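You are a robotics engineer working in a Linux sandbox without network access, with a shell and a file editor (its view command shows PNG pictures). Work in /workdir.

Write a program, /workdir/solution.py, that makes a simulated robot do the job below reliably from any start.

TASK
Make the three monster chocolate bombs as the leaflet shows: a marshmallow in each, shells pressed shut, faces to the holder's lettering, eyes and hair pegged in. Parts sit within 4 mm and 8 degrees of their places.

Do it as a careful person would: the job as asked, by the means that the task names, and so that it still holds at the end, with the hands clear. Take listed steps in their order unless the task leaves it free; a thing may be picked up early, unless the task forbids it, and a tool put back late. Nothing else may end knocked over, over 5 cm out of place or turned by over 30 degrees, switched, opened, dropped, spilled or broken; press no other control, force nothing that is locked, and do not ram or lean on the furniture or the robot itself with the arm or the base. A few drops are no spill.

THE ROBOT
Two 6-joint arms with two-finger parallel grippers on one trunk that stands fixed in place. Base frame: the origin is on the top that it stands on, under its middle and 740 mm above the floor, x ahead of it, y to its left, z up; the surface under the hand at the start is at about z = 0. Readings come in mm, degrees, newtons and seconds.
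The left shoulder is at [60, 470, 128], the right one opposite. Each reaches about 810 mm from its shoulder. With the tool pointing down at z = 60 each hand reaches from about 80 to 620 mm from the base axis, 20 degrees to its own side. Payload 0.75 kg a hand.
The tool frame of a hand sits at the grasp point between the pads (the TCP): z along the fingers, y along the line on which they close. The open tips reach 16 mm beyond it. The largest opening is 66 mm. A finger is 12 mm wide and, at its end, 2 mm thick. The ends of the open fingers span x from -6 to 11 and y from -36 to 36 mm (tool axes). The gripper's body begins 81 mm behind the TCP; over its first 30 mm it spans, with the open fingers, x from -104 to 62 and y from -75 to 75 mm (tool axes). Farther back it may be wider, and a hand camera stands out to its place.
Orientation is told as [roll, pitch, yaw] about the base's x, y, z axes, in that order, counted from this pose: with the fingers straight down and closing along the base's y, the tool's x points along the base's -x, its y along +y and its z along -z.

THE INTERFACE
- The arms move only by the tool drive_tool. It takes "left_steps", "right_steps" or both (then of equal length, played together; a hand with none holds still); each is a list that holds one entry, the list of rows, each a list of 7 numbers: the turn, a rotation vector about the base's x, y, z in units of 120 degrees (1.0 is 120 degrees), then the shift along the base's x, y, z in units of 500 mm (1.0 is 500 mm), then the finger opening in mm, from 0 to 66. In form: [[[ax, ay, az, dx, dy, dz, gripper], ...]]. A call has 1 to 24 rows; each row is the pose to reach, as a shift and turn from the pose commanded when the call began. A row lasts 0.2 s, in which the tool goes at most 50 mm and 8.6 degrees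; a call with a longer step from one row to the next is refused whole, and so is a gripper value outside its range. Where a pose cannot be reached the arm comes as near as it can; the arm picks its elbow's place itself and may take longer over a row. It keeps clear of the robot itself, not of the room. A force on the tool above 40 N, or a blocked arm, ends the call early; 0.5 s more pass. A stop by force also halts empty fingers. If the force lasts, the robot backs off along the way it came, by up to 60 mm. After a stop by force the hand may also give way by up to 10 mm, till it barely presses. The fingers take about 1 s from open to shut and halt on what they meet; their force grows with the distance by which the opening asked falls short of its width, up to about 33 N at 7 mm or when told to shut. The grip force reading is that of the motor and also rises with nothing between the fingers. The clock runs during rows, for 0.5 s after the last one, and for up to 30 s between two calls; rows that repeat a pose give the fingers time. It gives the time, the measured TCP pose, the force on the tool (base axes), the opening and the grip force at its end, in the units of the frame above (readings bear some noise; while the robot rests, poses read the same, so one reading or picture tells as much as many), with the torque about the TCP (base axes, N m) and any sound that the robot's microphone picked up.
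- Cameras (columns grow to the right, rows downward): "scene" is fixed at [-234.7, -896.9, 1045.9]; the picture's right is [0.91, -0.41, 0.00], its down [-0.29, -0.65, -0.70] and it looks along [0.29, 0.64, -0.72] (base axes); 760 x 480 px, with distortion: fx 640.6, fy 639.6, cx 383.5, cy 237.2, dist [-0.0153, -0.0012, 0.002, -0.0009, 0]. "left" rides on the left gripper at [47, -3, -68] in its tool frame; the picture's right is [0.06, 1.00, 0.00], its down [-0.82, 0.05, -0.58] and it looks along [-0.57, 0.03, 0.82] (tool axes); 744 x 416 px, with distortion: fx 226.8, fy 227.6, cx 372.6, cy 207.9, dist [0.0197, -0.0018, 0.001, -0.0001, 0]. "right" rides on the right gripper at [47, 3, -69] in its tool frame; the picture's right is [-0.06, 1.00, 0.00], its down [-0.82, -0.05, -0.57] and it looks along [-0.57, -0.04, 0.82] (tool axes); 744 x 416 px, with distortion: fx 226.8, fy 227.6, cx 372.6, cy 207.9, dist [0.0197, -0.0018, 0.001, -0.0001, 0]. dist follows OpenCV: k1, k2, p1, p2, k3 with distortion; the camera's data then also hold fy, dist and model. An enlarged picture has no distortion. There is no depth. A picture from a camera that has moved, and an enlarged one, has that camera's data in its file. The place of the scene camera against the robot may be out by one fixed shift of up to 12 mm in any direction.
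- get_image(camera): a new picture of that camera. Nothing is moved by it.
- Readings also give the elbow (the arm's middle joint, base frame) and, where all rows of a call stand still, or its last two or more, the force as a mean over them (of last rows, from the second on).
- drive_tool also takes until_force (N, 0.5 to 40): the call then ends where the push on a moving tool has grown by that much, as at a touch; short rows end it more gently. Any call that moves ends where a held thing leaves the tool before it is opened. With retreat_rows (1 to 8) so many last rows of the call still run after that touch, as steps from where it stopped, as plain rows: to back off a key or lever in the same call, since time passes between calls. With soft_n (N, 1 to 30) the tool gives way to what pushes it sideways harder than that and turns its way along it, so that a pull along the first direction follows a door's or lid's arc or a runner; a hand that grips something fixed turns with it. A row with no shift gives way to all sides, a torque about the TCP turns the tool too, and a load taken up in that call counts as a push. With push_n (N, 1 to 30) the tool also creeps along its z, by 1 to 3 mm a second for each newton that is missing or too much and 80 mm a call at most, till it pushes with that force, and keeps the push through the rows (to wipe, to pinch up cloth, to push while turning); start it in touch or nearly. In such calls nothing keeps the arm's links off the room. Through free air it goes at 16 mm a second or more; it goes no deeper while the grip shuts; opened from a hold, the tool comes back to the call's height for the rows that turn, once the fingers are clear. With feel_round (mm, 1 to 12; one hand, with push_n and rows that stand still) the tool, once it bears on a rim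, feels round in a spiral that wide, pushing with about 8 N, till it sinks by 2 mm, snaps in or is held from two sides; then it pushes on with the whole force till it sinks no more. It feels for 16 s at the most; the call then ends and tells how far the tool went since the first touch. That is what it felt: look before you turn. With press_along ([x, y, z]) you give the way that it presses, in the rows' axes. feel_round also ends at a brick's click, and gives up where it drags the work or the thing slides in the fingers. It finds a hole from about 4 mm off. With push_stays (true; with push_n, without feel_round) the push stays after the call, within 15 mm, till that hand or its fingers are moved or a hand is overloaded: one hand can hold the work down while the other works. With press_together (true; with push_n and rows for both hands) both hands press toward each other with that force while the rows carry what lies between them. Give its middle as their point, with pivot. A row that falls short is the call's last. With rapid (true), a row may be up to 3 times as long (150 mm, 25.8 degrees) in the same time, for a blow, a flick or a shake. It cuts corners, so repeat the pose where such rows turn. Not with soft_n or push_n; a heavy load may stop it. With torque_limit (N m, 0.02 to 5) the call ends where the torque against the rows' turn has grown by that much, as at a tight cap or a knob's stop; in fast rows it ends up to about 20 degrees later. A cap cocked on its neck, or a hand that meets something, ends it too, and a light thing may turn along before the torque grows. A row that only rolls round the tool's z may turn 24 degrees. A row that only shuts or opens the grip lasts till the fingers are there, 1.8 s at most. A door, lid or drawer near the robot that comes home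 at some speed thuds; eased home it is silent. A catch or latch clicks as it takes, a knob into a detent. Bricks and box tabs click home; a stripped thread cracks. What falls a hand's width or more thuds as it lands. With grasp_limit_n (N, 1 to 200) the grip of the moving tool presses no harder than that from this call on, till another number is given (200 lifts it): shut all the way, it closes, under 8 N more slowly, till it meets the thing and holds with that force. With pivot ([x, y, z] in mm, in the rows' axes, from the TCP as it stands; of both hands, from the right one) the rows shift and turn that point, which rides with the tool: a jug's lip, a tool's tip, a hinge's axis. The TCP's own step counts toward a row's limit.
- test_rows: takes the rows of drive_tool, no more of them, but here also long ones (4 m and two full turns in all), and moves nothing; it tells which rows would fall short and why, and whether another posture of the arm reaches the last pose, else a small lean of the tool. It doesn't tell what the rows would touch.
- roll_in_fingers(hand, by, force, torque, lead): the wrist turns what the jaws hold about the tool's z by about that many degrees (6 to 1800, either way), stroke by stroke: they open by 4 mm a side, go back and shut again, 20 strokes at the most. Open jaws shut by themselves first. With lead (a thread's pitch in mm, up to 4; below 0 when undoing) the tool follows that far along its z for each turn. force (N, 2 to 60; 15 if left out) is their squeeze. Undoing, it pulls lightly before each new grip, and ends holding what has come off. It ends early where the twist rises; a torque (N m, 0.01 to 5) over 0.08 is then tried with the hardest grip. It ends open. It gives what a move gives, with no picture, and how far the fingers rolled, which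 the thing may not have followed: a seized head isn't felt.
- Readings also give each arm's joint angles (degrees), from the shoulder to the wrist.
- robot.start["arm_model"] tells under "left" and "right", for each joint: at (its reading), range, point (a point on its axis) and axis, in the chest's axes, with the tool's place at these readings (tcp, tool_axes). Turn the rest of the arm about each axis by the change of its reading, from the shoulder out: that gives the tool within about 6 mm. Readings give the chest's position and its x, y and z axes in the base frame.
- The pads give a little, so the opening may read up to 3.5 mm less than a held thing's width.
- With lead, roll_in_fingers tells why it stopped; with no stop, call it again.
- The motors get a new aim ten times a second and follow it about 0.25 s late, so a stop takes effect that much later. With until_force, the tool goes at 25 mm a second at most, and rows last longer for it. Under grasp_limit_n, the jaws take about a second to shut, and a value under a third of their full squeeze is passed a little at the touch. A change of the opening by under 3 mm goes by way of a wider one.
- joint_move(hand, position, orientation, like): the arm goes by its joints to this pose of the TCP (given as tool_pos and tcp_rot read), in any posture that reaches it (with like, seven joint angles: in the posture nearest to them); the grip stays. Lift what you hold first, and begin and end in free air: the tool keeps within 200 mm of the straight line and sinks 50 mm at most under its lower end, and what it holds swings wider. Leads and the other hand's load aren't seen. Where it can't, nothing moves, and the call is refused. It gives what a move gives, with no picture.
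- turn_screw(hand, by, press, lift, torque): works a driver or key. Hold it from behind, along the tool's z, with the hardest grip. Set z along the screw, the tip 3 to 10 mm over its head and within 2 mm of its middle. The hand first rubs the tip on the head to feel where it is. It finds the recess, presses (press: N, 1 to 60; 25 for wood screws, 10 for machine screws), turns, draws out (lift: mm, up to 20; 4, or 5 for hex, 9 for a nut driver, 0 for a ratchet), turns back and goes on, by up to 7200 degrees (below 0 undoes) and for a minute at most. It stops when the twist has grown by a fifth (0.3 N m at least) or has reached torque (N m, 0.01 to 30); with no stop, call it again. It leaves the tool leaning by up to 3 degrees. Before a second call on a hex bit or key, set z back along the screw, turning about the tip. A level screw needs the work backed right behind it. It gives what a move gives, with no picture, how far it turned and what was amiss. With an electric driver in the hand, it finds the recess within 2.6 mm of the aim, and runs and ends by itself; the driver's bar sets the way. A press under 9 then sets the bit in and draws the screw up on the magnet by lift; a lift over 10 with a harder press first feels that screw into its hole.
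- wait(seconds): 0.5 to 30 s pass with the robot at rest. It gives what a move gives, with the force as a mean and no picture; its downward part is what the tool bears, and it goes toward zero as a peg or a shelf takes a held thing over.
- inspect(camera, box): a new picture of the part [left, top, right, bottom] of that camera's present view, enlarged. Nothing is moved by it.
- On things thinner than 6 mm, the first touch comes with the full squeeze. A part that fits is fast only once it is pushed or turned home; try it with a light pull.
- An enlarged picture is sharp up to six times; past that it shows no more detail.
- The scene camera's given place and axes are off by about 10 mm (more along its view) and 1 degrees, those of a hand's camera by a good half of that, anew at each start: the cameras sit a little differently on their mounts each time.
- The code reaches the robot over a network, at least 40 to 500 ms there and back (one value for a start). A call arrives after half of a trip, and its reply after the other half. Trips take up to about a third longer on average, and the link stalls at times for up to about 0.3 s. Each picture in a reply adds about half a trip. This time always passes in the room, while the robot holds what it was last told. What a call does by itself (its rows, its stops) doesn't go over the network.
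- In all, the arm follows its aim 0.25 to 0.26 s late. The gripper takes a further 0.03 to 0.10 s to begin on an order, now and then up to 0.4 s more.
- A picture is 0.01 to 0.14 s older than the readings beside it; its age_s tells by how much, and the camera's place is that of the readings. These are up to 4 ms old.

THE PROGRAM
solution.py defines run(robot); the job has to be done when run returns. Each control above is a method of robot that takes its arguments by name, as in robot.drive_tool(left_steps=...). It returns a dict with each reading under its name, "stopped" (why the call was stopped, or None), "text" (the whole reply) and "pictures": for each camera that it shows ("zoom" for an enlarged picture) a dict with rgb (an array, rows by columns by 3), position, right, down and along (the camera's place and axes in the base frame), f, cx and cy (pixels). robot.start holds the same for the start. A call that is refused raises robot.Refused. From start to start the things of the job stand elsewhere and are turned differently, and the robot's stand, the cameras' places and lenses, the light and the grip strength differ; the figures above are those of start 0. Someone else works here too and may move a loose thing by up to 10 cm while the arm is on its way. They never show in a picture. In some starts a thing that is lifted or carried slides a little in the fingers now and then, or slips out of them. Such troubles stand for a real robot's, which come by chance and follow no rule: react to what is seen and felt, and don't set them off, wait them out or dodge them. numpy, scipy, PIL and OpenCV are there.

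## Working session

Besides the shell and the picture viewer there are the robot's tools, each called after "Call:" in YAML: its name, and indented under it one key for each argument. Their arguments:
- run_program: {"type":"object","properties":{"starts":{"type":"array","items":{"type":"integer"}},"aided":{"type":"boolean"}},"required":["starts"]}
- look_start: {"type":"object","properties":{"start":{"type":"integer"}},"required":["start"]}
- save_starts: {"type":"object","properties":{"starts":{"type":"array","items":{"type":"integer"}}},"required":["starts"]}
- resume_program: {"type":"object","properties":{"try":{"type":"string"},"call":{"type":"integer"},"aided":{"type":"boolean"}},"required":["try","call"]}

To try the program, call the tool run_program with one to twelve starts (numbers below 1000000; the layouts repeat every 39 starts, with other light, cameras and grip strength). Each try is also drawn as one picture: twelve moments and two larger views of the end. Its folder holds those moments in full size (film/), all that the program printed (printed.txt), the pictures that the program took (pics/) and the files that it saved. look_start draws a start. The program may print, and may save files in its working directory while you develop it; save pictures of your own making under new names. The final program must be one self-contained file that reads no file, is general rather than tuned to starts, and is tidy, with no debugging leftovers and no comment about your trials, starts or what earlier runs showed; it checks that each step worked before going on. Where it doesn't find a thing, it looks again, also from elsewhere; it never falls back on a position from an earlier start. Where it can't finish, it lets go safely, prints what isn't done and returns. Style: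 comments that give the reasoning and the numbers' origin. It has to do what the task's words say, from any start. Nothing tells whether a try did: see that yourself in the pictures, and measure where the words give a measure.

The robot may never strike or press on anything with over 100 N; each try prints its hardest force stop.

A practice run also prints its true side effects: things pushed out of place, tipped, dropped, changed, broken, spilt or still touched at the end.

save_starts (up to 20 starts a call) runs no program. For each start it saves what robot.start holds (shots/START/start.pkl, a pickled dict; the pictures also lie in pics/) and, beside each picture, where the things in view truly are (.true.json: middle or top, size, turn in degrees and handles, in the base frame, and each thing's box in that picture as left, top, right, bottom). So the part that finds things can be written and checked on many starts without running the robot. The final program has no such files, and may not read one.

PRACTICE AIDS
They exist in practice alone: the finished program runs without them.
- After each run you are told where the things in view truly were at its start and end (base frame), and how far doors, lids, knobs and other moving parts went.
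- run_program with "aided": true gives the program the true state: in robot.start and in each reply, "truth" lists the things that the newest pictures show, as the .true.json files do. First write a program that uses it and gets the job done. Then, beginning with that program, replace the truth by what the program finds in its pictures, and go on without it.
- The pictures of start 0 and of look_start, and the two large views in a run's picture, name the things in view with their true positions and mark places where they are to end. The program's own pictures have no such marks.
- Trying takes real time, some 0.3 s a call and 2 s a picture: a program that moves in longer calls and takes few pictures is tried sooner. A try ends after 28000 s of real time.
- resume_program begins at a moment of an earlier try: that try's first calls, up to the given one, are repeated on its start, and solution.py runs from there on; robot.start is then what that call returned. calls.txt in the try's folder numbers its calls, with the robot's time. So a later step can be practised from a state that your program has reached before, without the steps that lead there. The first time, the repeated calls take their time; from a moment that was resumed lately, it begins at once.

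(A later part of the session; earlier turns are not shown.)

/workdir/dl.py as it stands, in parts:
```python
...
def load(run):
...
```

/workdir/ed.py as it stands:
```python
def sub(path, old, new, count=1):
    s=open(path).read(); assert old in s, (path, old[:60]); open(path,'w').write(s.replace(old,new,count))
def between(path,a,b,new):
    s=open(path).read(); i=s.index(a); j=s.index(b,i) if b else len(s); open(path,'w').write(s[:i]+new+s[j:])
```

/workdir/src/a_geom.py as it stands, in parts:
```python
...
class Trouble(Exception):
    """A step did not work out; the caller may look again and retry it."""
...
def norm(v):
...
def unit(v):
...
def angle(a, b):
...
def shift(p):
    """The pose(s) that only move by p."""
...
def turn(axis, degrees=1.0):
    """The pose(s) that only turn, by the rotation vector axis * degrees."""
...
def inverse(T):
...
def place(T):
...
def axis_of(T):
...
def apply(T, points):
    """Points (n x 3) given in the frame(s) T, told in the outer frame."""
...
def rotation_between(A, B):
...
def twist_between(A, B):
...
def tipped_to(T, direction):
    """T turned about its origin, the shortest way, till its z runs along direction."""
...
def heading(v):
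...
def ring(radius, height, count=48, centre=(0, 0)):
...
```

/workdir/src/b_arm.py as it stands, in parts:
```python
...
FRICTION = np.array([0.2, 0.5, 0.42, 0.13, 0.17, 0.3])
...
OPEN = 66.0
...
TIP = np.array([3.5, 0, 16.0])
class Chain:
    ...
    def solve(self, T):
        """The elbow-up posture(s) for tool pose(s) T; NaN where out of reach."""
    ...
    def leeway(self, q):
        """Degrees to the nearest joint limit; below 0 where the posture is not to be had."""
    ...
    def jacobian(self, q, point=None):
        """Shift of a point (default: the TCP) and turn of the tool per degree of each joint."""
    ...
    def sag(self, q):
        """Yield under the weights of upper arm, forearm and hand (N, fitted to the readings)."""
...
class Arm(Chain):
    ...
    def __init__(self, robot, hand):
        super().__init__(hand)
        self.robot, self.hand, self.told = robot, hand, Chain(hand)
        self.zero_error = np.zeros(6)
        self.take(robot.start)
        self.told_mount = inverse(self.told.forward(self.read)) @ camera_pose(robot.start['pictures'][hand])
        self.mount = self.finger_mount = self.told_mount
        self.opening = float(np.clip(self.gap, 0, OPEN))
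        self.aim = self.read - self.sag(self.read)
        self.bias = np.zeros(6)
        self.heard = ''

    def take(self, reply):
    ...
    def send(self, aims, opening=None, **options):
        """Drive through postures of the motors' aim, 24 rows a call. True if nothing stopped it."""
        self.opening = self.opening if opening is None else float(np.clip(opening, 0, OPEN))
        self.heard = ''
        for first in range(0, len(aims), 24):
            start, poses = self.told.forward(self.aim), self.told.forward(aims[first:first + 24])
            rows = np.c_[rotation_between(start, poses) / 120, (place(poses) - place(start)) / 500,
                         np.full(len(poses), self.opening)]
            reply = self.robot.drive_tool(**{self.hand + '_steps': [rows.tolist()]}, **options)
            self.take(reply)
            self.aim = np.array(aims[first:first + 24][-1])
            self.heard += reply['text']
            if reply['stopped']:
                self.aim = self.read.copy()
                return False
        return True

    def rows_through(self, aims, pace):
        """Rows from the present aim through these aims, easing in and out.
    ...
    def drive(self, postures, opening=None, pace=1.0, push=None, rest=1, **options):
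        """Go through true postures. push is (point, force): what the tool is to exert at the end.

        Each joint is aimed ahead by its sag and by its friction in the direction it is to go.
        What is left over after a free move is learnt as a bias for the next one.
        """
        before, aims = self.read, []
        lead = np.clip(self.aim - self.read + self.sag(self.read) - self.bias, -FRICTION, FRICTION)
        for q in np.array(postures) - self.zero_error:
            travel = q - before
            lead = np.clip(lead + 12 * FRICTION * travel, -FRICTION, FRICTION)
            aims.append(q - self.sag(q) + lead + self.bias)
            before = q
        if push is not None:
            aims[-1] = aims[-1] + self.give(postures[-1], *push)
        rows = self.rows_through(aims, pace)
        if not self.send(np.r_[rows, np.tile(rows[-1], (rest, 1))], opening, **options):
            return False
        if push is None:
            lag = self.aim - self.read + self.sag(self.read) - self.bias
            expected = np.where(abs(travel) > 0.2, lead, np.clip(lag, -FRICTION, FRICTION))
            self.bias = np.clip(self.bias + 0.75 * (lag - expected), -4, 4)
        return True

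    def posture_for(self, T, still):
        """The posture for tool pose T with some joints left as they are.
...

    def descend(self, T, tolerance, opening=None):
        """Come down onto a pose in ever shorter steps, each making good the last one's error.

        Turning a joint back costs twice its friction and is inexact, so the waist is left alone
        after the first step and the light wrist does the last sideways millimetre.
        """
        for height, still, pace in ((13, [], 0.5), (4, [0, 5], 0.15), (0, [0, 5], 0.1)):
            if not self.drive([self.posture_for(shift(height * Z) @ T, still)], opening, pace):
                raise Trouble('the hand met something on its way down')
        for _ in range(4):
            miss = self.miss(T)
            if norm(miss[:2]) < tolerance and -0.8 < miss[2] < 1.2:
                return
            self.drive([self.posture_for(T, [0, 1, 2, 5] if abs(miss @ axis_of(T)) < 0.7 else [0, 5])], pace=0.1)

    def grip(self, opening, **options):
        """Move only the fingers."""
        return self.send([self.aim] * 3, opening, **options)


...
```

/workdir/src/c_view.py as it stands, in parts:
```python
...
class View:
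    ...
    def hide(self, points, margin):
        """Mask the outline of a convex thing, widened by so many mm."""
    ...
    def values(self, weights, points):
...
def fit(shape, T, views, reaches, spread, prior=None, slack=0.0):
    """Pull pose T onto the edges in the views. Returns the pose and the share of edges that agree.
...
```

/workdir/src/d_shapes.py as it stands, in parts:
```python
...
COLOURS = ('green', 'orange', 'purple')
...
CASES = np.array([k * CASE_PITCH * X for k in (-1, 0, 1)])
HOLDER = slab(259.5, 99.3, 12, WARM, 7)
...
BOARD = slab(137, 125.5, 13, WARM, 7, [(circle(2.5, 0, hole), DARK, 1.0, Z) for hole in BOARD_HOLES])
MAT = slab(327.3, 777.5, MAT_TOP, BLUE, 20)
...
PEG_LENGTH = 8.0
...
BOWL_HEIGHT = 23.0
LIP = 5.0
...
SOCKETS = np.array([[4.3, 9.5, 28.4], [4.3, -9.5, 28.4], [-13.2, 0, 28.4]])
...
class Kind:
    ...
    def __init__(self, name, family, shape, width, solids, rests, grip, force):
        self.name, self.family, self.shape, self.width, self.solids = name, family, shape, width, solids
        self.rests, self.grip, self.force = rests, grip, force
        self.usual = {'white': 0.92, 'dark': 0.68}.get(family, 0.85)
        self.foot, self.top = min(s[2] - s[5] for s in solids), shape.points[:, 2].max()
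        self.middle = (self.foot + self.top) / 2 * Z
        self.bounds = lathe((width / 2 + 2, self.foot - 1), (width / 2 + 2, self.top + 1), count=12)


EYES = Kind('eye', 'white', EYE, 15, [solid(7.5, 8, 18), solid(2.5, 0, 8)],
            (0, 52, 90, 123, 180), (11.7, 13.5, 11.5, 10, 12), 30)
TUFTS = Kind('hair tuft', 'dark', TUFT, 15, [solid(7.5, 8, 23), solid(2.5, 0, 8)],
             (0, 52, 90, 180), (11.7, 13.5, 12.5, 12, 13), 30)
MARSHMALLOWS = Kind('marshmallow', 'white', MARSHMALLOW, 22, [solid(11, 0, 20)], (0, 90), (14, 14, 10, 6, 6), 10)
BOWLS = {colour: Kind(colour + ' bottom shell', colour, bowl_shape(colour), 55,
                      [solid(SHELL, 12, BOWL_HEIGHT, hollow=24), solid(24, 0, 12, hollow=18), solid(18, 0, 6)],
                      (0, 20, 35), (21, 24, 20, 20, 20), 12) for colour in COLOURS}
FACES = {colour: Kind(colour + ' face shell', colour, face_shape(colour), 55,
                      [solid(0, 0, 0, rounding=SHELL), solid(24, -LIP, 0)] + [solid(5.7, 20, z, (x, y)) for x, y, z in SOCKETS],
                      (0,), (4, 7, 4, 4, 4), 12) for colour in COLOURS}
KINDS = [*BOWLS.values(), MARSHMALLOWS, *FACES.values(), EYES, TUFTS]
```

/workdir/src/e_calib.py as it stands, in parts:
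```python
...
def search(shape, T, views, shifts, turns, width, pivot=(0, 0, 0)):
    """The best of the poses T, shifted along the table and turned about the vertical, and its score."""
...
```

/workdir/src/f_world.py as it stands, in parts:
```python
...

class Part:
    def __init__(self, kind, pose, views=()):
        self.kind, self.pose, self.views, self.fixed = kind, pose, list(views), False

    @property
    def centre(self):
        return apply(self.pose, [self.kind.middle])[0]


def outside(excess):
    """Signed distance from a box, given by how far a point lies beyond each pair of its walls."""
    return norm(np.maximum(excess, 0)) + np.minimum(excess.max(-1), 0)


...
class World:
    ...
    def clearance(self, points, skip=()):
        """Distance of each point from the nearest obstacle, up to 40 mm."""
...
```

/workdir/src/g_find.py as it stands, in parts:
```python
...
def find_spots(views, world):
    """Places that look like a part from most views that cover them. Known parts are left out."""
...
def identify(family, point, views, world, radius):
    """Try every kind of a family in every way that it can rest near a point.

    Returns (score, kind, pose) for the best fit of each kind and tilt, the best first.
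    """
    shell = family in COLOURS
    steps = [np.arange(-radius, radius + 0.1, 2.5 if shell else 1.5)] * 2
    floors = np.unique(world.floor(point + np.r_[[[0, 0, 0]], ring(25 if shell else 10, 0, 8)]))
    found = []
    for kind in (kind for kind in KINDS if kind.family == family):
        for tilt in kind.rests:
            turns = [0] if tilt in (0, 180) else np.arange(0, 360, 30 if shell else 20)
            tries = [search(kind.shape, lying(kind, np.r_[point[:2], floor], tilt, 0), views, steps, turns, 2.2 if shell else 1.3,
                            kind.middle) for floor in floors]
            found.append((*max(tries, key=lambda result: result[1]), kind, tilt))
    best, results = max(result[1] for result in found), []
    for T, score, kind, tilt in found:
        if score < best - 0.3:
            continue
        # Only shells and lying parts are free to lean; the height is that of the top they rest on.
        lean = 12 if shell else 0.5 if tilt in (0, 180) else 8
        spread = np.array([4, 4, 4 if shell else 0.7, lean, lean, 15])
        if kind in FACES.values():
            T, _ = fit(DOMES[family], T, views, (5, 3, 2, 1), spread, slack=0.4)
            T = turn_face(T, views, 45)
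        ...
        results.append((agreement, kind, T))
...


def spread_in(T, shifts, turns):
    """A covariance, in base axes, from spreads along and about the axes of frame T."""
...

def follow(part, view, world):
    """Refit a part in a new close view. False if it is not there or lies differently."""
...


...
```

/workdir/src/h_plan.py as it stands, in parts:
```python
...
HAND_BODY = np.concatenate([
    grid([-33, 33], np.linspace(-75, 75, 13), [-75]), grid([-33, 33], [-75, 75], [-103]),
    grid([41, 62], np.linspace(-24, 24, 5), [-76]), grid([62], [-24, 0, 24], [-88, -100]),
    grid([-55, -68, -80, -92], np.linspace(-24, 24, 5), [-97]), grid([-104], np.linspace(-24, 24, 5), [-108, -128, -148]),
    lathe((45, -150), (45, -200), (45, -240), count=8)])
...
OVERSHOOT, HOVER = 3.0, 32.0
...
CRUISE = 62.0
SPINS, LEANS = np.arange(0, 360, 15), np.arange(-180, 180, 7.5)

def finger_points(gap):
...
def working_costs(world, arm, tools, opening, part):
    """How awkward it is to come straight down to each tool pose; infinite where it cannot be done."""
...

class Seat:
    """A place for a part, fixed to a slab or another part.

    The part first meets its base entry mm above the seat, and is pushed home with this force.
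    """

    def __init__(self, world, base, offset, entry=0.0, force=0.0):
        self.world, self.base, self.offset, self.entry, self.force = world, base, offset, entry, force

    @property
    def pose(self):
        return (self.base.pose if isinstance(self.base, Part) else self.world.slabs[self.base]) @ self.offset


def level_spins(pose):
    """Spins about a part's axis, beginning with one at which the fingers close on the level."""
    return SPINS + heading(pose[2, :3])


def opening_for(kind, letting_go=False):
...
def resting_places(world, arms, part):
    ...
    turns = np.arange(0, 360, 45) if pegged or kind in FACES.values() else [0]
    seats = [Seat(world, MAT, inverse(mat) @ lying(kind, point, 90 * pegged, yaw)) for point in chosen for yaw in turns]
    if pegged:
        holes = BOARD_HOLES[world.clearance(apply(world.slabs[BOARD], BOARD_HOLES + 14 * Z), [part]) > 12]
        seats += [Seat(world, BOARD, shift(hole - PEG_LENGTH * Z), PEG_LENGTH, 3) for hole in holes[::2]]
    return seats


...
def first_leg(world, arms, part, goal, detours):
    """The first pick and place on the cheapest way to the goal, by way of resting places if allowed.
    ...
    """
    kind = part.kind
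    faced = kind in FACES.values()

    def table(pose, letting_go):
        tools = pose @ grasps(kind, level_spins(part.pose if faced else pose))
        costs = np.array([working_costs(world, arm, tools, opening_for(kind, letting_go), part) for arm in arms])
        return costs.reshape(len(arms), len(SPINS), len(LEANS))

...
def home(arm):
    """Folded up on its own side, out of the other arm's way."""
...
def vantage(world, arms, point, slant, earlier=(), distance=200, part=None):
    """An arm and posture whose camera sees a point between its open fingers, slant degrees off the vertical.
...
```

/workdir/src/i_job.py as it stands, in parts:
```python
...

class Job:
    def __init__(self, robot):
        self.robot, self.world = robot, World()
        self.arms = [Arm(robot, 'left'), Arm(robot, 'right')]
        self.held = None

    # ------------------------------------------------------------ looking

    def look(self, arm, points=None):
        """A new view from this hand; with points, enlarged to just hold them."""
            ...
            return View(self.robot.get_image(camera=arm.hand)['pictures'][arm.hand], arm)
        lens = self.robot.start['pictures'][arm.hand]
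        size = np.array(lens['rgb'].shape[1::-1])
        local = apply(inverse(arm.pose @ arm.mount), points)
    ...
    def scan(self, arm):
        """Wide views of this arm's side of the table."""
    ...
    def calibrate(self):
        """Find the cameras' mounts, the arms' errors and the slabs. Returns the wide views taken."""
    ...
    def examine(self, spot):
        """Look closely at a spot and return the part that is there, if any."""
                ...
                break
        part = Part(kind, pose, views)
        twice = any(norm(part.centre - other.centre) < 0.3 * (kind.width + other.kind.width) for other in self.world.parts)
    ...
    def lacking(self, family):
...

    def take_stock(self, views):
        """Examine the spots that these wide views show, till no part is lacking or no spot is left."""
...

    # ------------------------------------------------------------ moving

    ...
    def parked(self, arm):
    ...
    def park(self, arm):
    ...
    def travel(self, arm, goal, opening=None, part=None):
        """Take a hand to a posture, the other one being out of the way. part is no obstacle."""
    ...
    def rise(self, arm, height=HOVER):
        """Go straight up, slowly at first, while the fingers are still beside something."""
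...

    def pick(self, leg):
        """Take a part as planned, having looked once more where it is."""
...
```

View /workdir/v/s1.png

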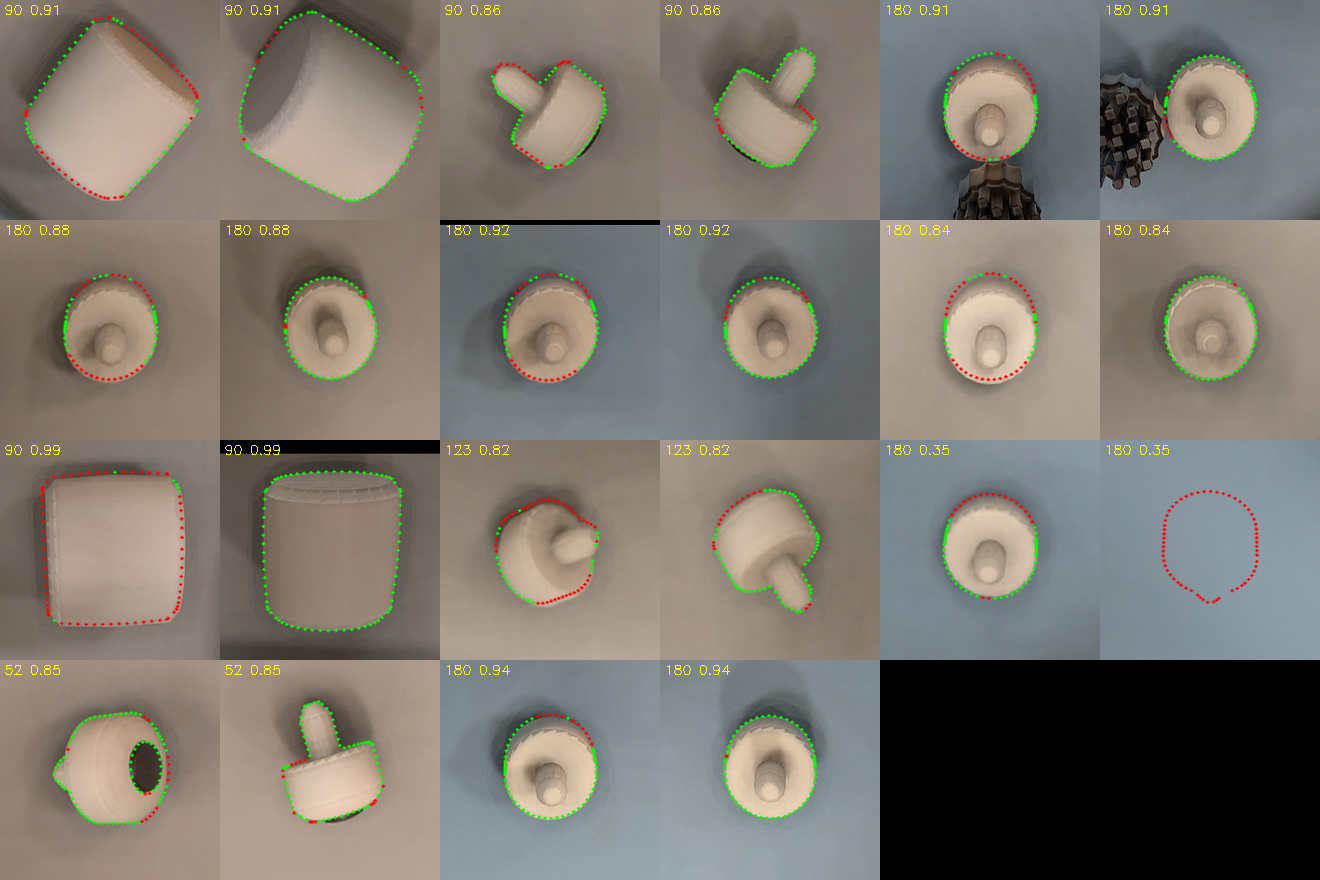

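```bash
cd /workdir; python3 - <<'EOF'
from ed import *
# ---- arm
between('src/b_arm.py',"    def descend(","    def grip(",'''    def nudge(self, miss):
        """Make good a sideways miss of the fingertips with the wrist alone, which has the least friction."""
        wrist = [3, 4]
        J = self.jacobian(self.joints, apply(self.pose, [TIP])[0])[:2, wrist]
        change = np.zeros(6)
        change[wrist] = np.clip(np.linalg.solve(J.T @ J + 0.3 * np.eye(2), J.T @ miss[:2]), -1.5, 1.5)
        turned = change * self.lead < 0
        ahead = np.where(turned, np.clip(6 * change, -1, 1) * FRICTION, 0)
        self.lead = self.lead + 2 * ahead
        return self.send([self.aim + change + ahead] * 2)

    def descend(self, T, tolerance):
        """Come down onto a pose in ever shorter steps, each making good the last one's error.

        Turning a big joint back costs twice its friction and is inexact, so the waist is left
        alone after the first step and the wrist does the last sideways millimetre.
        """
        for height, still, pace in ((13, [], 0.5), (4.5, [0, 5], 0.15), (0, [0, 5], 0.1)):
            if not self.drive([self.posture_for(shift(height * Z) @ T, still)], pace=pace):
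                raise Trouble('the hand was stopped on its way down')
        for _ in range(4):
            miss = self.miss(T)
            if miss[2] < -1.3:
                self.drive([self.posture_for(T, [0, 5])], pace=0.1)
            elif norm(miss[:2]) > tolerance:
                self.nudge(miss)

''')
sub('src/b_arm.py',"        self.bias = np.zeros(6)\n        self.heard = ''\n","        self.bias, self.lead = np.zeros((2, 6))\n        self.lens = robot.start['pictures'][hand]\n")
sub('src/b_arm.py',"        self.heard = ''\n","")
sub('src/b_arm.py',"            self.heard += reply['text']\n","")
sub('src/b_arm.py',"        rows = self.rows_through(aims, pace)\n","        rows, self.lead = self.rows_through(aims, pace), lead\n")
sub('src/d_shapes.py',"self.usual = {'white': 0.92, 'dark': 0.68}.get(family, 0.85)","self.usual = 0.68 if family == 'dark' else 0.85")
# ---- world
between('src/f_world.py',"class Part:","def outside",'''class Part:
    """A part and where it is. hold is its pose in the tool frame while a hand carries it."""

    def __init__(self, kind, pose):
        self.kind, self.pose, self.hold = kind, pose, None

    @property
    def centre(self):
        return apply(self.pose, [self.kind.middle])[0]


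''')
between('src/g_find.py',"def follow(",None,'''def refit(kind, T, view, shifts, turns, axes=None):
    """Match a part near pose T in one close view. Returns its pose and whether the match is sound.

    shifts and turns say how far off it may be, along and about the given axes or its own.
    """
    reach = np.arange(-4, 4.1) * min(max(shifts[:2]) / 2, 1)
    start, _ = search(kind.shape, T, [view], [reach] * 2, [0], 1.0)
    spread = spread_in(T if axes is None else axes, shifts, turns)
    found, agreement = fit(kind.shape, start, [view], (2, 1.5, 1, 0.7), spread, prior=T)
    return (found, True) if agreement > kind.usual - 0.27 else (T, False)


def follow(part, view):
    """Refit a part that should be resting where it was. False if it is gone or lies differently."""
    # A slim part that stands on end can only be upright.
    lean = 1 if abs(axis_of(part.pose)[2]) > 0.998 and part.kind.width < 30 else 5
    part.pose, there = refit(part.kind, part.pose, view, [3, 3, 1.5], [lean, lean, 5 if part.kind.faced else 0.01])
    return there


def check_hold(part, view):
    """Refit how a part sits between the fingers, where it can only slide and turn along the pads."""
    T, there = refit(part.kind, view.tool @ part.hold, view, [2, 0.4, 2], [1.5, 4, 2], view.tool)
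    part.hold = inverse(view.tool) @ T
    return there
''')
sub('src/d_shapes.py',"        self.rests, self.grip, self.force = rests, grip, force\n","        self.rests, self.grip, self.force = rests, grip, force\n        self.faced = name.endswith('face shell')\n")
s=open('src/g_find.py').read().replace("kind in FACES.values()","kind.faced"); open('src/g_find.py','w').write(s)
between('src/h_plan.py',"class Seat:","def level_spins",'''class Seat:
    """A place for a part of one kind, fixed to a slab or to the part in another seat.

    The part first meets its base entry mm above the seat, and is pushed home with this force.
    """

    def __init__(self, world, kind, base, offset, entry=0.0, force=0.0):
        self.world, self.kind, self.base, self.offset = world, kind, base, offset
        self.entry, self.force, self.part = entry, force, None

    @property
    def pose(self):
        return (self.base.part.pose if isinstance(self.base, Seat) else self.world.slabs[self.base]) @ self.offset


''')
s=open('src/h_plan.py').read().replace("    faced = kind in FACES.values()\n","").replace("if faced else","if kind.faced else").replace("kind in FACES.values()","kind.faced").replace("Seat(world, MAT","Seat(world, kind, MAT").replace("Seat(world, BOARD","Seat(world, kind, BOARD").replace("    kind = part.kind\n\n    def table","    kind = part.kind\n\n    def table"); open('src/h_plan.py','w').write(s)

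# ---- job
sub('src/i_job.py',"        self.held = None\n\n","        self.held, self.seats = None, recipe(self.world)\n\n")
sub('src/i_job.py',"\n\nclass Job:",'''

def recipe(world):
    """The seats of all parts, in the leaflet's order of steps."""
    # A shell's x is where the mouth goes: toward the lettering, on the holder's -y side.
    bowls = [Seat(world, BOWLS[colour], HOLDER, shift(case + 2.3 * Z) @ turn(Z, -90), 4) for colour, case in zip(COLOURS, CASES)]
    fillings = [Seat(world, MARSHMALLOWS, bowl, shift(9 * Z)) for bowl in bowls]
    faces = [Seat(world, FACES[colour], bowl, shift(BOWL_HEIGHT * Z), LIP, 20) for colour, bowl in zip(COLOURS, bowls)]
    pegs = [Seat(world, kind, face, shift(socket - PEG_LENGTH * Z), PEG_LENGTH, 16)
            for kind, sockets in ((EYES, SOCKETS[:2]), (TUFTS, SOCKETS[2:])) for face in faces for socket in sockets]
    return bowls + fillings + faces + pegs


class Job:''')
sub('src/i_job.py',"        lens = self.robot.start['pictures'][arm.hand]\n","        lens = arm.lens\n")
sub('src/i_job.py',"Part(kind, pose, views)","Part(kind, pose)")
between('src/i_job.py',"    def take_stock(","    # ------------------------------------------------------------ moving",'''    def take_stock(self, views, near=None):
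        """Examine the spots that these wide views show, till no part is lacking or no spot is left."""
        world, tried = self.world, []
        while True:
            spots = [spot for spot in find_spots(views, world)
                     if all(spot.family != old.family or norm(spot.point - old.point) > 7 for old in tried)
                     and (near is None or norm((spot.point - near)[:2]) < 140)]
            world.spots = [spot for k, spot in enumerate(spots)
                           if sum(other.family == spot.family for other in spots[:k]) < self.lacking(spot.family)]
            if not world.spots or len(tried) > (30 if near is None else 3):
                world.spots = []
                return
            while world.spots:
                hands = np.array([place(arm.pose) for arm in self.arms if not self.parked(arm)] or [np.zeros(3)])
                world.spots.sort(key=lambda spot: -norm(hands - spot.point).min())
                tried.append(world.spots.pop())
                part = self.examine(tried[-1])
                if part:
                    world.parts.append(part)

    def search_near(self, point):
        """Look for lacking parts round a point, from several sides."""
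        views = []
        for _ in range(3):
            arm, posture = vantage(self.world, self.arms, point, 20, views, 270)
            self.travel(arm, posture, OPEN)
            views.append(self.look(arm))
        self.take_stock(views, point)

    def search_all(self):
        self.take_stock([view for arm in self.arms for view in self.scan(arm)])

''')
between('src/i_job.py',"    def pick(",None,'''    def lose(self, part, why):
        """Forget a part that is not where it should be; the Trouble tells where to look for it."""
        self.world.parts.remove(part)
        self.held = None
        return Trouble('the ' + part.kind.name + ' ' + why, part.centre)

    def pick(self, leg):
        """Take a part as planned, having looked once more where it is."""
        part, arm, kind = leg.part, leg.arm, leg.part.kind
        self.travel(arm, arm.solve(shift(HOVER * Z) @ part.pose @ leg.grasp), opening_for(kind), part)
        if not follow(part, self.look(arm, apply(part.pose, kind.bounds * 1.35))):
            raise self.lose(part, 'is no longer where it was')
        arm.descend(part.pose @ leg.grasp, 1.3)
        arm.grip(0, grasp_limit_n=kind.force)
        part.hold = inverse(arm.pose) @ part.pose
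        part.hold[1, 3] -= apply(part.hold, [kind.middle])[0, 1]
        if not -5.5 < arm.gap - kind.width < 2:
            arm.grip(opening_for(kind))
            self.rise(arm)
            raise self.lose(part, 'was not between the fingers as it should be')
        self.held = part
        self.rise(arm)

    def tool_for(self, arm, seat):
        """The best tool pose that puts the held part on its seat; a round part may take any spin."""
        part, spins = self.held, np.zeros(1)
        if not part.kind.faced:
            spins = level_spins(seat.pose, 7.5) + 90 - heading(part.hold[1, :3])
        tools = seat.pose @ turn(Z, spins) @ inverse(part.hold)
        costs = working_costs(self.world, arm, tools, opening_for(part.kind, True), part)
        costs += norm(rotation_between(arm.pose, tools)) / 100
        if not np.isfinite(costs.min()):
            raise Trouble('the ' + part.kind.name + ' cannot be put in place as it is held')
        return tools[costs.argmin()]

    def stand_off(self, arm, tool, seat):
        """A posture above a tool pose and drawn back, so that the camera sees past the held part."""
        back = unit(tool[:3, 0] * [1, 1, 0]) * (self.held.kind.width / 2 + 8)
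        tools = shift((HOVER + seat.entry - 6) * Z - np.array([1, 0.5, 0])[:, None] * back) @ tool
        postures = arm.solve(tools)
        points = np.r_[HAND_BODY, finger_points(arm.gap), apply(self.held.hold, self.held.kind.bounds)]
        able = (arm.leeway(postures) > 0) & (self.world.clearance(apply(tools, points), [self.held]).min(1) > 5)
        return postures[np.argmax(able) if able.any() else -1]

    def surroundings(self, seat):
        """Points that a picture should hold to show a seat and what it belongs to."""
        if isinstance(seat.base, Seat):
            return apply(seat.base.part.pose, seat.base.kind.bounds * 1.1)
        return apply(seat.pose, ring(65, 0, 12))

    def check_base(self, seat, view):
        """Refit the thing that a seat belongs to, with the parts on it masked out."""
        if not isinstance(seat.base, Seat):
            slabs = self.world.slabs
            if seat.base is MAT:
                return True
            T, agreement = fit(seat.base, slabs[seat.base], [view], (3, 2, 1.5, 1), np.array([2, 2, 0.3, 0.01, 0.01, 0.2]))
            slabs[seat.base] = T if agreement > 0.5 else slabs[seat.base]
            return agreement > 0.5
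        base, clear = seat.base.part, view.clear.copy()
        for other in self.seats:
            if other.base is seat.base and other.part:
                view.hide(apply(other.part.pose, other.kind.shape.points), 1)
        upright = tipped_to(base.pose, Z)
        base.pose, there = refit(base.kind, upright, view, [2, 2, 0.7], [1.5, 1.5, 4] if base.kind.faced else [0.5, 0.5, 0.01])
        view.clear = clear
        return there

    def press(self, arm, tool, seat):
        """Lead the held part in and push it home. False, without pushing, if it finds no way in."""
        point = apply(tool, [TIP])[0]
        for height in (seat.entry / 2, 0):
            arm.drive([arm.posture_for(shift(height * Z) @ tool, [0, 5])], pace=0.08, push=(point, 0 * Z))
        if -arm.miss(tool)[2] > seat.entry - 1.5:
            return False
        for share in (0.5, 1):
            arm.drive([arm.posture_for(tool, [0, 5])], pace=0.08, push=(point, -share * seat.force * Z), rest=3)
        arm.drive([arm.joints], pace=0.2, push=(point, 0 * Z))
        return True

    def put(self, arm, seat):
        """Set the held part on a seat, having looked how it is held and where the seat is."""
        part, kind = self.held, self.held.kind
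        for _ in range(3):
            self.travel(arm, self.stand_off(arm, self.tool_for(arm, seat), seat), part=part)
            view = self.look(arm, np.r_[apply(arm.pose @ part.hold, kind.bounds * 1.2), self.surroundings(seat)])
            check_hold(part, view)
            view.hide(apply(view.tool @ part.hold, kind.shape.points), 1)
            self.check_base(seat, view)
            tool = self.tool_for(arm, seat)
            if not seat.force:
                arm.descend(tool, 1.3)
                break
            arm.descend(shift((seat.entry + 2) * Z) @ tool, 0.7)
            if self.press(arm, tool, seat):
                break
            self.rise(arm)
        else:
            raise Trouble('the ' + kind.name + ' does not go in')
        arm.grip(opening_for(kind, True))
        self.held, part.pose = None, seat.pose
        self.rise(arm)
        view = self.look(arm, np.r_[apply(part.pose, kind.bounds * 1.35), self.surroundings(seat)])
        if not follow(part, view):
            raise self.lose(part, 'did not stay where it was put')

    def plan(self, goal):
        """The cheapest first leg for any loose part that suits this seat; detours only where they pay."""
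        parts = [part for part in self.world.parts if part.kind is goal.kind and all(part is not seat.part for seat in self.seats)]
        if not parts:
            raise Trouble('no ' + goal.kind.name + ' is to be found')
        leg = min((first_leg(self.world, self.arms, part, goal, False) for part in parts), key=lambda leg: leg.cost)
        for part in sorted(parts, key=lambda part: part is not leg.part):
            if leg.cost > (7 if part is leg.part else 99):
                leg = first_leg(self.world, self.arms, part, goal, True)
        if not np.isfinite(leg.cost):
            raise Trouble('no way to take the ' + goal.kind.name + ' to its place')
        return leg

    def fill(self, goal):
        """Bring a part to this seat, by as many legs and attempts as it takes."""
        for _ in range(8):
            try:
                leg = self.plan(goal)
                self.pick(leg)
                self.put(leg.arm, leg.seat)
                if leg.seat is goal:
                    goal.part = leg.part
                    return
            except Trouble as trouble:
                self.recover(trouble)
        raise Trouble('the ' + goal.kind.name + ' could not be put in place')

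    def recover(self, trouble):
        if self.held or len(trouble.args) < 2:
            raise trouble
        self.search_near(trouble.args[1])

    def build(self):
        for seat in self.seats:
            if not seat.part:
                self.fill(seat)


def run(robot):
    job = Job(robot)
    job.take_stock(job.calibrate())
    job.build()
    for arm in job.arms:
        job.park(arm)
''')
sub('src/h_plan.py','''def level_spins(pose):
    """Spins about a part's axis, beginning with one at which the fingers close on the level."""
    return SPINS + heading(pose[2, :3])''','''def level_spins(pose, step=15):
    """Spins about a part's axis, beginning with one at which the fingers close on the level."""
    return np.arange(0, 360, step) + heading(pose[2, :3])''')
sub('src/h_plan.py',"SPINS, LEANS = np.arange(0, 360, 15), np.arange(-180, 180, 7.5)","LEANS = np.arange(-180, 180, 7.5)")
sub('src/h_plan.py',"costs.reshape(len(arms), len(SPINS), len(LEANS))","costs.reshape(len(arms), -1, len(LEANS))")
EOF
cat > src/dev_log.py <<'EOF'


# ================= development only =================
import pickle, time, traceback, os, json
np.set_printoptions(precision=2, suppress=True, linewidth=220)
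class Tap:
    def __init__(s, robot):
        s.robot = robot; s.start = robot.start; s.Refused = robot.Refused; s.f = open('log.pkl', 'wb'); s.notes = open('notes.txt', 'w')
        s.n = 0; s.clock = robot.start.get('clock', 0); s.t0 = time.time(); s.truth = None; s.fit = 0
    def say(s, *a): print(f'[{s.n} {s.clock:.0f}s]', *a, file=s.notes, flush=True)
    def dump(s, **k): pickle.dump(dict(k, n=s.n), s.f); s.f.flush()
    def __getattr__(s, name):
        def call(**k):
            r = getattr(s.robot, name)(**k); s.n += 1; s.clock = r.get('clock', s.clock); s.truth = r.get('truth'); s.reply = r
            if r.get('stopped'): s.say('STOPPED', r['stopped'][:200])
            more = [l for l in r.get('text', '').split('\n') if l and name == 'drive_tool' and not l.startswith(('left_', 'right_', 'chest', 'clock', 'left joints', 'right joints', 'stops so', 'truth', 'stopped'))]
            if more: s.say('TEXT', [m[:200] for m in more])
            return r
        return call
def desc(T): return f'{place(T).round(1)} tilt {angle(axis_of(T), Z):.1f}@{heading(axis_of(T)):.0f} yaw {heading(T[:3, 0]):.0f}'
def spy(owner, name, after=None, before=None):
    old = owner[name] if isinstance(owner, dict) else getattr(owner, name, None)
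    if old is None: return
    def new(*a, **k):
        b = before(*a, **k) if before else None
        r = old(*a, **k)
        if after: after(r, b, *a, **k)
        return r
    owner.__setitem__(name, new) if isinstance(owner, dict) else setattr(owner, name, new)
ARM_KEYS = 'zero_error base mount told_mount finger_mount aim bias opening lead read gap'.split()
def state(job):
    W = job.world
    return dict(slabs={k: W.slabs.get(globals()[k]) for k in ('HOLDER', 'MAT', 'BOARD', 'LEAFLET')}, parts=[(p.kind.name, p.pose, False) for p in W.parts],
                arms=[tuple(getattr(a, k) for k in ARM_KEYS) for a in job.arms], held=job.held and (W.parts.index(job.held), job.held.hold),
                seats=[s.part and W.parts.index(s.part) for s in job.seats])
def restore(job, st):
    W = job.world; KN = {k.name: k for k in KINDS}
    W.slabs.update({globals()[k]: T for k, T in st['slabs'].items()}); W.parts[:] = [Part(KN[n], T) for n, T, _ in st['parts']]
    for a, vals in zip(job.arms, st['arms']): a.__dict__.update(zip(ARM_KEYS, vals))
    for s, i in zip(job.seats, st['seats']): s.part = None if i is None else W.parts[i]
real_run = run
def run(robot):
    rb = Tap(robot); say = rb.say; G = globals()
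    if robot.start.get('clock', 0) > 1:
        path, n = open('/workdir/resume.txt').read().split(); f = open(f'/workdir/runs/{path}/log.pkl', 'rb'); rb.n = int(n)
        rb.start = pickle.load(f)['start']
        while True:
            e = pickle.load(f)
            if e['what'] == 'plan' and e['n'] == rb.n: break
        Job.calibrate = lambda job: restore(job, e['state']); stock = Job.take_stock
        Job.take_stock = lambda job, views, *a: views and stock(job, views, *a)
    rb.dump(what='start', start=rb.start)
    def on_look(v, b, job, arm, points=None):
        v.n = rb.n; rb.dump(what='view', hand=arm.hand, jpg=cv2.imencode('.jpg', v.rgb[..., ::-1], [1, 93, cv2.IMWRITE_JPEG_SAMPLING_FACTOR, cv2.IMWRITE_JPEG_SAMPLING_FACTOR_444])[1], f=v.f, centre=v.centre, read=v.read, gap=v.gap, zoom=points is not None, state=state(job), truth=rb.truth)
        if rb.truth and points is not None and any(s.part for s in job.seats):
            say('      truth', *[f"{t['name'][:9]}{np.round(t['centre'], 1)} t{t.get('tilt')} y{t.get('yaw')};" for t in rb.truth if 'centre' in t and 'holder' not in t['name'] and norm(np.subtract(t['centre'], points.mean(0))[:2]) < 42])
    spy(Job, 'look', on_look)
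    def on_drive(r, b, arm, postures, opening=None, pace=1.0, push=None, **k):
        rb.dump(what='drive', hand=arm.hand, before=b, goal=postures[-1] - arm.zero_error, aim=arm.aim, read=arm.read, sag=arm.sag(arm.read), pace=pace, push=push, force=arm.force, bias=arm.bias, ok=r)
        if push is not None: say('   push', (push[1][2]).round(1), 'miss', (push[0] - apply(arm.pose, [TIP])[0]).round(1), 'F', arm.force.round(1), 'gap', arm.gap)
    spy(Arm, 'drive', on_drive, lambda arm, *a, **k: (arm.read, arm.aim))
    spy(Arm, 'nudge', lambda r, b, arm, miss: rb.dump(what='nudge', miss=miss, moved=apply(arm.pose, [TIP])[0] - b), lambda arm, miss: apply(arm.pose, [TIP])[0])
    spy(Arm, 'descend', lambda r, b, arm, T, *a, **k: say('   descend', rb.n - b, 'miss', arm.miss(T).round(1), 'rot', norm(rotation_between(arm.pose, T)).round(1), 'F', arm.force.round(1)), lambda *a, **k: rb.n)
    spy(Arm, 'grip', lambda r, b, arm, o, **k: o or say('   grip', arm.gap))
    spy(G, 'find_mount', lambda r, b, arm, v: say('mount', arm.hand, round(r, 2), place(arm.mount) - place(arm.told_mount)))
    spy(Job, 'calibrate', lambda r, b, job: say('calibrated', [a.zero_error for a in job.arms], *[desc(T) for T in job.world.slabs.values()]))
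    spy(G, 'find_spots', lambda r, b, *a, **k: say('spots', *[f'{s.family}{s.point[:2].astype(int)}{s.strength:.2f}' for s in r]))
    def on_id(r, b, family, point, views, *a):
        say(' id', family, point.round(), len(views), *[f'{k.name}/{angle(axis_of(T), Z):.0f}:{s:.2f}' for s, k, T in r[:3]]); rb.dump(what='identify', family=family, point=point, views=[v.n for v in views], result=[(s, k.name, T) for s, k, T in r])
    spy(G, 'identify', on_id)
    spy(Job, 'examine', lambda r, b, job, spot: say('  ->', r and r.kind.name, r and r.centre.round(1), r and desc(r.pose).split('] ')[1]))
    def on_fit(r, b, shape, T, views, *a, **k):
        rb.fit = r[1]; rb.last = r[0]
        if shape in (HOLDER, BOARD) and len(views) == 1 and views[0].f > 240: say('   slab', round(r[1], 2), 'moved', twist_between(T, r[0]).round(1)); rb.dump(what='slab', kind='HOLDER' if shape is HOLDER else 'BOARD', prior=T, pose=r[0], view=views[0].n, score=r[1])
    spy(G, 'fit', on_fit)
    def on_refit(r, b, kind, T, view, *a, **k):
        who = [f.name for f in traceback.extract_stack() if f.name != 'new'][-2]
        say('  ', who, kind.name[:12], r[1], round(rb.fit, 2), 'moved', twist_between(T, rb.last).round(1), desc(rb.last)); rb.dump(what=who, kind=kind.name, prior=T, pose=rb.last, view=view.n, score=rb.fit)
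    spy(G, 'refit', on_refit)
    def on_plan(leg, b, job, goal):
        T = leg.part.pose @ leg.grasp
        say('PLAN', goal.kind.name, leg.part.centre.round(), f'tilt {angle(axis_of(leg.part.pose), Z):.0f} cost {leg.cost:.1f}', leg.arm.hand, f'lean {angle(axis_of(T), -Z):.0f}', 'to goal' if leg.seat is goal else 'via', desc(leg.seat.pose), f'{time.process_time() - b:.1f}s')
    spy(Job, 'plan', on_plan, lambda job, goal: (rb.dump(what='plan', state=state(job)), time.process_time())[1])
    spy(Job, 'recover', None, lambda job, t, *a: say('TROUBLE', *t.args))
    if 'experiment' in G: experiment(rb)
    try:
        real_run(rb)
    except Exception:
        say('CRASH', traceback.format_exc()[-900:]); print('CRASH', traceback.format_exc()[-200:])
    say('END', f'{time.time() - rb.t0:.0f}s real, {time.process_time():.0f}s cpu')
EOF
cat > exp/e3.py <<'EOF'

def experiment(rb):
    """Pull tests: after each push, lift the part by 12 mm, look at the truth, and put it back."""
    def press(self, arm, tool, seat):
        point = apply(tool, [TIP])[0]
        for height in (seat.entry / 2, 0):
            arm.drive([arm.posture_for(shift(height * Z) @ tool, [0, 5])], pace=0.08, push=(point, 0 * Z))
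        k = self.seats.index(seat)
        for force in (5, 10, 15, 20, 26):
            arm.drive([arm.posture_for(tool, [0, 5])], pace=0.08, push=(point, -force * Z), rest=3)
            if k == 6 and force == 20: rb.say(rb.reply['text'], list(rb.reply))
            if k in (6, 7, 9, 10, 15):
                self.look(arm, self.surroundings(seat))
                arm.drive([arm.joints], pace=0.2, push=(point, 0 * Z))
                arm.drive([arm.posture_for(shift(4 * Z) @ tool, [0, 5])], pace=0.1, push=(point, 0 * Z))
                self.look(arm, self.surroundings(seat))
                arm.drive([arm.posture_for(tool, [0, 5])], pace=0.08, push=(point, 0 * Z))
        arm.drive([arm.joints], pace=0.2, push=(point, 0 * Z))
        return True
    Job.press = press
EOF
./mk.sh dev exp/e3.py
```

```text
1727 solution.py
```

Call:
run_program:
  starts: [9,6]
  aided: true

```text
start 9: the program ran to its end; ended at 1252 s after 757 calls; force stops 0; side effects: none; picture: runs/016_start9/film.png
truly, at the start (base frame, mm): case holder middle [272.0, 20.0, 26.0], turned 95.0 degrees; green bottom shell middle [249.0, 315.0, 24.0], turned -60.0 degrees; large marshmallow middle [360.0, -325.0, 22.0], turned -61.0 degrees; pegged candy eye middle [173.0, -131.0, 21.0], turned 64.0 degrees; pegged candy eye middle [169.0, -70.0, 21.0], turned -70.0 degrees; hair tuft middle [343.0, -150.0, 24.0], turned 5.0 degrees; orange bottom shell middle [387.0, 137.0, 24.0], turned -91.0 degrees; large marshmallow middle [437.0, -316.0, 22.0], turned 72.0 degrees; pegged candy eye middle [199.0, -371.0, 21.0], turned -89.0 degrees; pegged candy eye middle [113.0, 102.0, 9.0], turned 47.0 degrees; hair tuft middle [120.0, -5.0, 12.0], turned 8.0 degrees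; purple bottom shell middle [106.0, 255.0, 12.0], turned -2.0 degrees; large marshmallow middle [448.0, -108.0, 22.0], turned -168.0 degrees; pegged candy eye middle [369.0, 45.0, 21.0], turned -159.0 degrees; pegged candy eye middle [176.0, -229.0, 21.0], turned 54.0 degrees; hair tuft middle [380.0, -90.0, 24.0], turned -97.0 degrees
truly, at the end (base frame, mm): case holder middle [272.0, 20.0, 26.0], turned 95.0 degrees; green bottom shell middle [278.0, -65.0, 38.0], turned -66.0 degrees; pegged candy eye middle [283.0, -74.0, 78.0], turned 134.0 degrees; pegged candy eye middle [283.0, -55.0, 78.0], turned -143.0 degrees; hair tuft middle [251.0, 101.0, 81.0], turned 72.0 degrees; orange bottom shell middle [273.0, 18.0, 38.0], turned -86.0 degrees; pegged candy eye middle [270.0, 95.0, 78.0], turned -169.0 degrees; pegged candy eye middle [266.0, 114.0, 78.0], turned -4.0 degrees; hair tuft middle [260.0, 16.0, 81.0], turned -143.0 degrees; purple bottom shell middle [264.0, 104.0, 38.0], turned 0.0 degrees; pegged candy eye middle [279.0, 9.0, 78.0], turned -16.0 degrees; pegged candy eye middle [276.0, 28.0, 78.0], turned 98.0 degrees; hair tuft middle [265.0, -65.0, 81.0], turned -143.0 degrees; green face shell middle [278.0, -65.0, 60.0], turned 89.0 degrees; orange face shell middle [273.0, 18.0, 60.0], turned 98.0 degrees; purple face shell middle [264.0, 104.0, 60.0], turned 103.0 degrees

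start 6: the program ran to its end; ended at 475 s after 283 calls; force stops 0; side effects: none; picture: runs/016_start6/film.png
truly, at the start (base frame, mm): case holder middle [290.0, 8.0, 26.0], turned -90.0 degrees; green bottom shell middle [194.0, 110.0, 24.0], turned -102.0 degrees; large marshmallow middle [375.0, -15.0, 22.0], turned 78.0 degrees; pegged candy eye middle [324.0, -338.0, 21.0], turned 131.0 degrees; pegged candy eye middle [416.0, -208.0, 21.0], turned -68.0 degrees; hair tuft middle [156.0, -257.0, 24.0], turned -120.0 degrees; orange bottom shell middle [343.0, 310.0, 24.0], turned 45.0 degrees; large marshmallow middle [445.0, -288.0, 22.0], turned 38.0 degrees; pegged candy eye middle [321.0, -238.0, 26.0], turned 0.0 degrees; pegged candy eye middle [379.0, -269.0, 21.0], turned 169.0 degrees; hair tuft middle [143.0, -69.0, 24.0], turned 123.0 degrees; purple bottom shell middle [148.0, 205.0, 24.0], turned 46.0 degrees; large marshmallow middle [196.0, -350.0, 22.0], turned -126.0 degrees; pegged candy eye middle [328.0, -151.0, 21.0], turned 59.0 degrees; pegged candy eye middle [108.0, -33.0, 9.0], turned -21.0 degrees; hair tuft middle [113.0, -228.0, 12.0], turned -170.0 degrees
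truly, at the end (base frame, mm): case holder middle [290.0, 8.0, 26.0], turned -90.0 degrees; green bottom shell middle [289.0, 92.0, 38.0], turned -101.0 degrees; large marshmallow middle [290.0, 88.0, 45.0], turned 75.0 degrees; pegged candy eye middle [324.0, -338.0, 21.0], turned 131.0 degrees; pegged candy eye middle [416.0, -208.0, 21.0], turned -68.0 degrees; hair tuft middle [156.0, -257.0, 24.0], turned -120.0 degrees; orange bottom shell middle [291.0, 8.0, 38.0], turned 44.0 degrees; large marshmallow middle [290.0, 7.0, 45.0], turned 35.0 degrees; pegged candy eye middle [321.0, -238.0, 26.0], turned 0.0 degrees; pegged candy eye middle [379.0, -269.0, 21.0], turned 169.0 degrees; hair tuft middle [143.0, -69.0, 24.0], turned 123.0 degrees; purple bottom shell middle [289.0, -77.0, 38.0], turned 43.0 degrees; large marshmallow middle [289.0, -76.0, 45.0], turned -120.0 degrees; pegged candy eye middle [328.0, -151.0, 21.0], turned 59.0 degrees; pegged candy eye middle [108.0, -33.0, 9.0], turned -21.0 degrees; hair tuft middle [113.0, -228.0, 12.0], turned -170.0 degrees
CRASH ", line 1643, in new
    r = old(*a, **k)
  File "solution.py", line 1578, in plan
    raise Trouble('no ' + goal.kind.name + ' is to be found')
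<run_path>.Trouble: no green face shell is to be found
```

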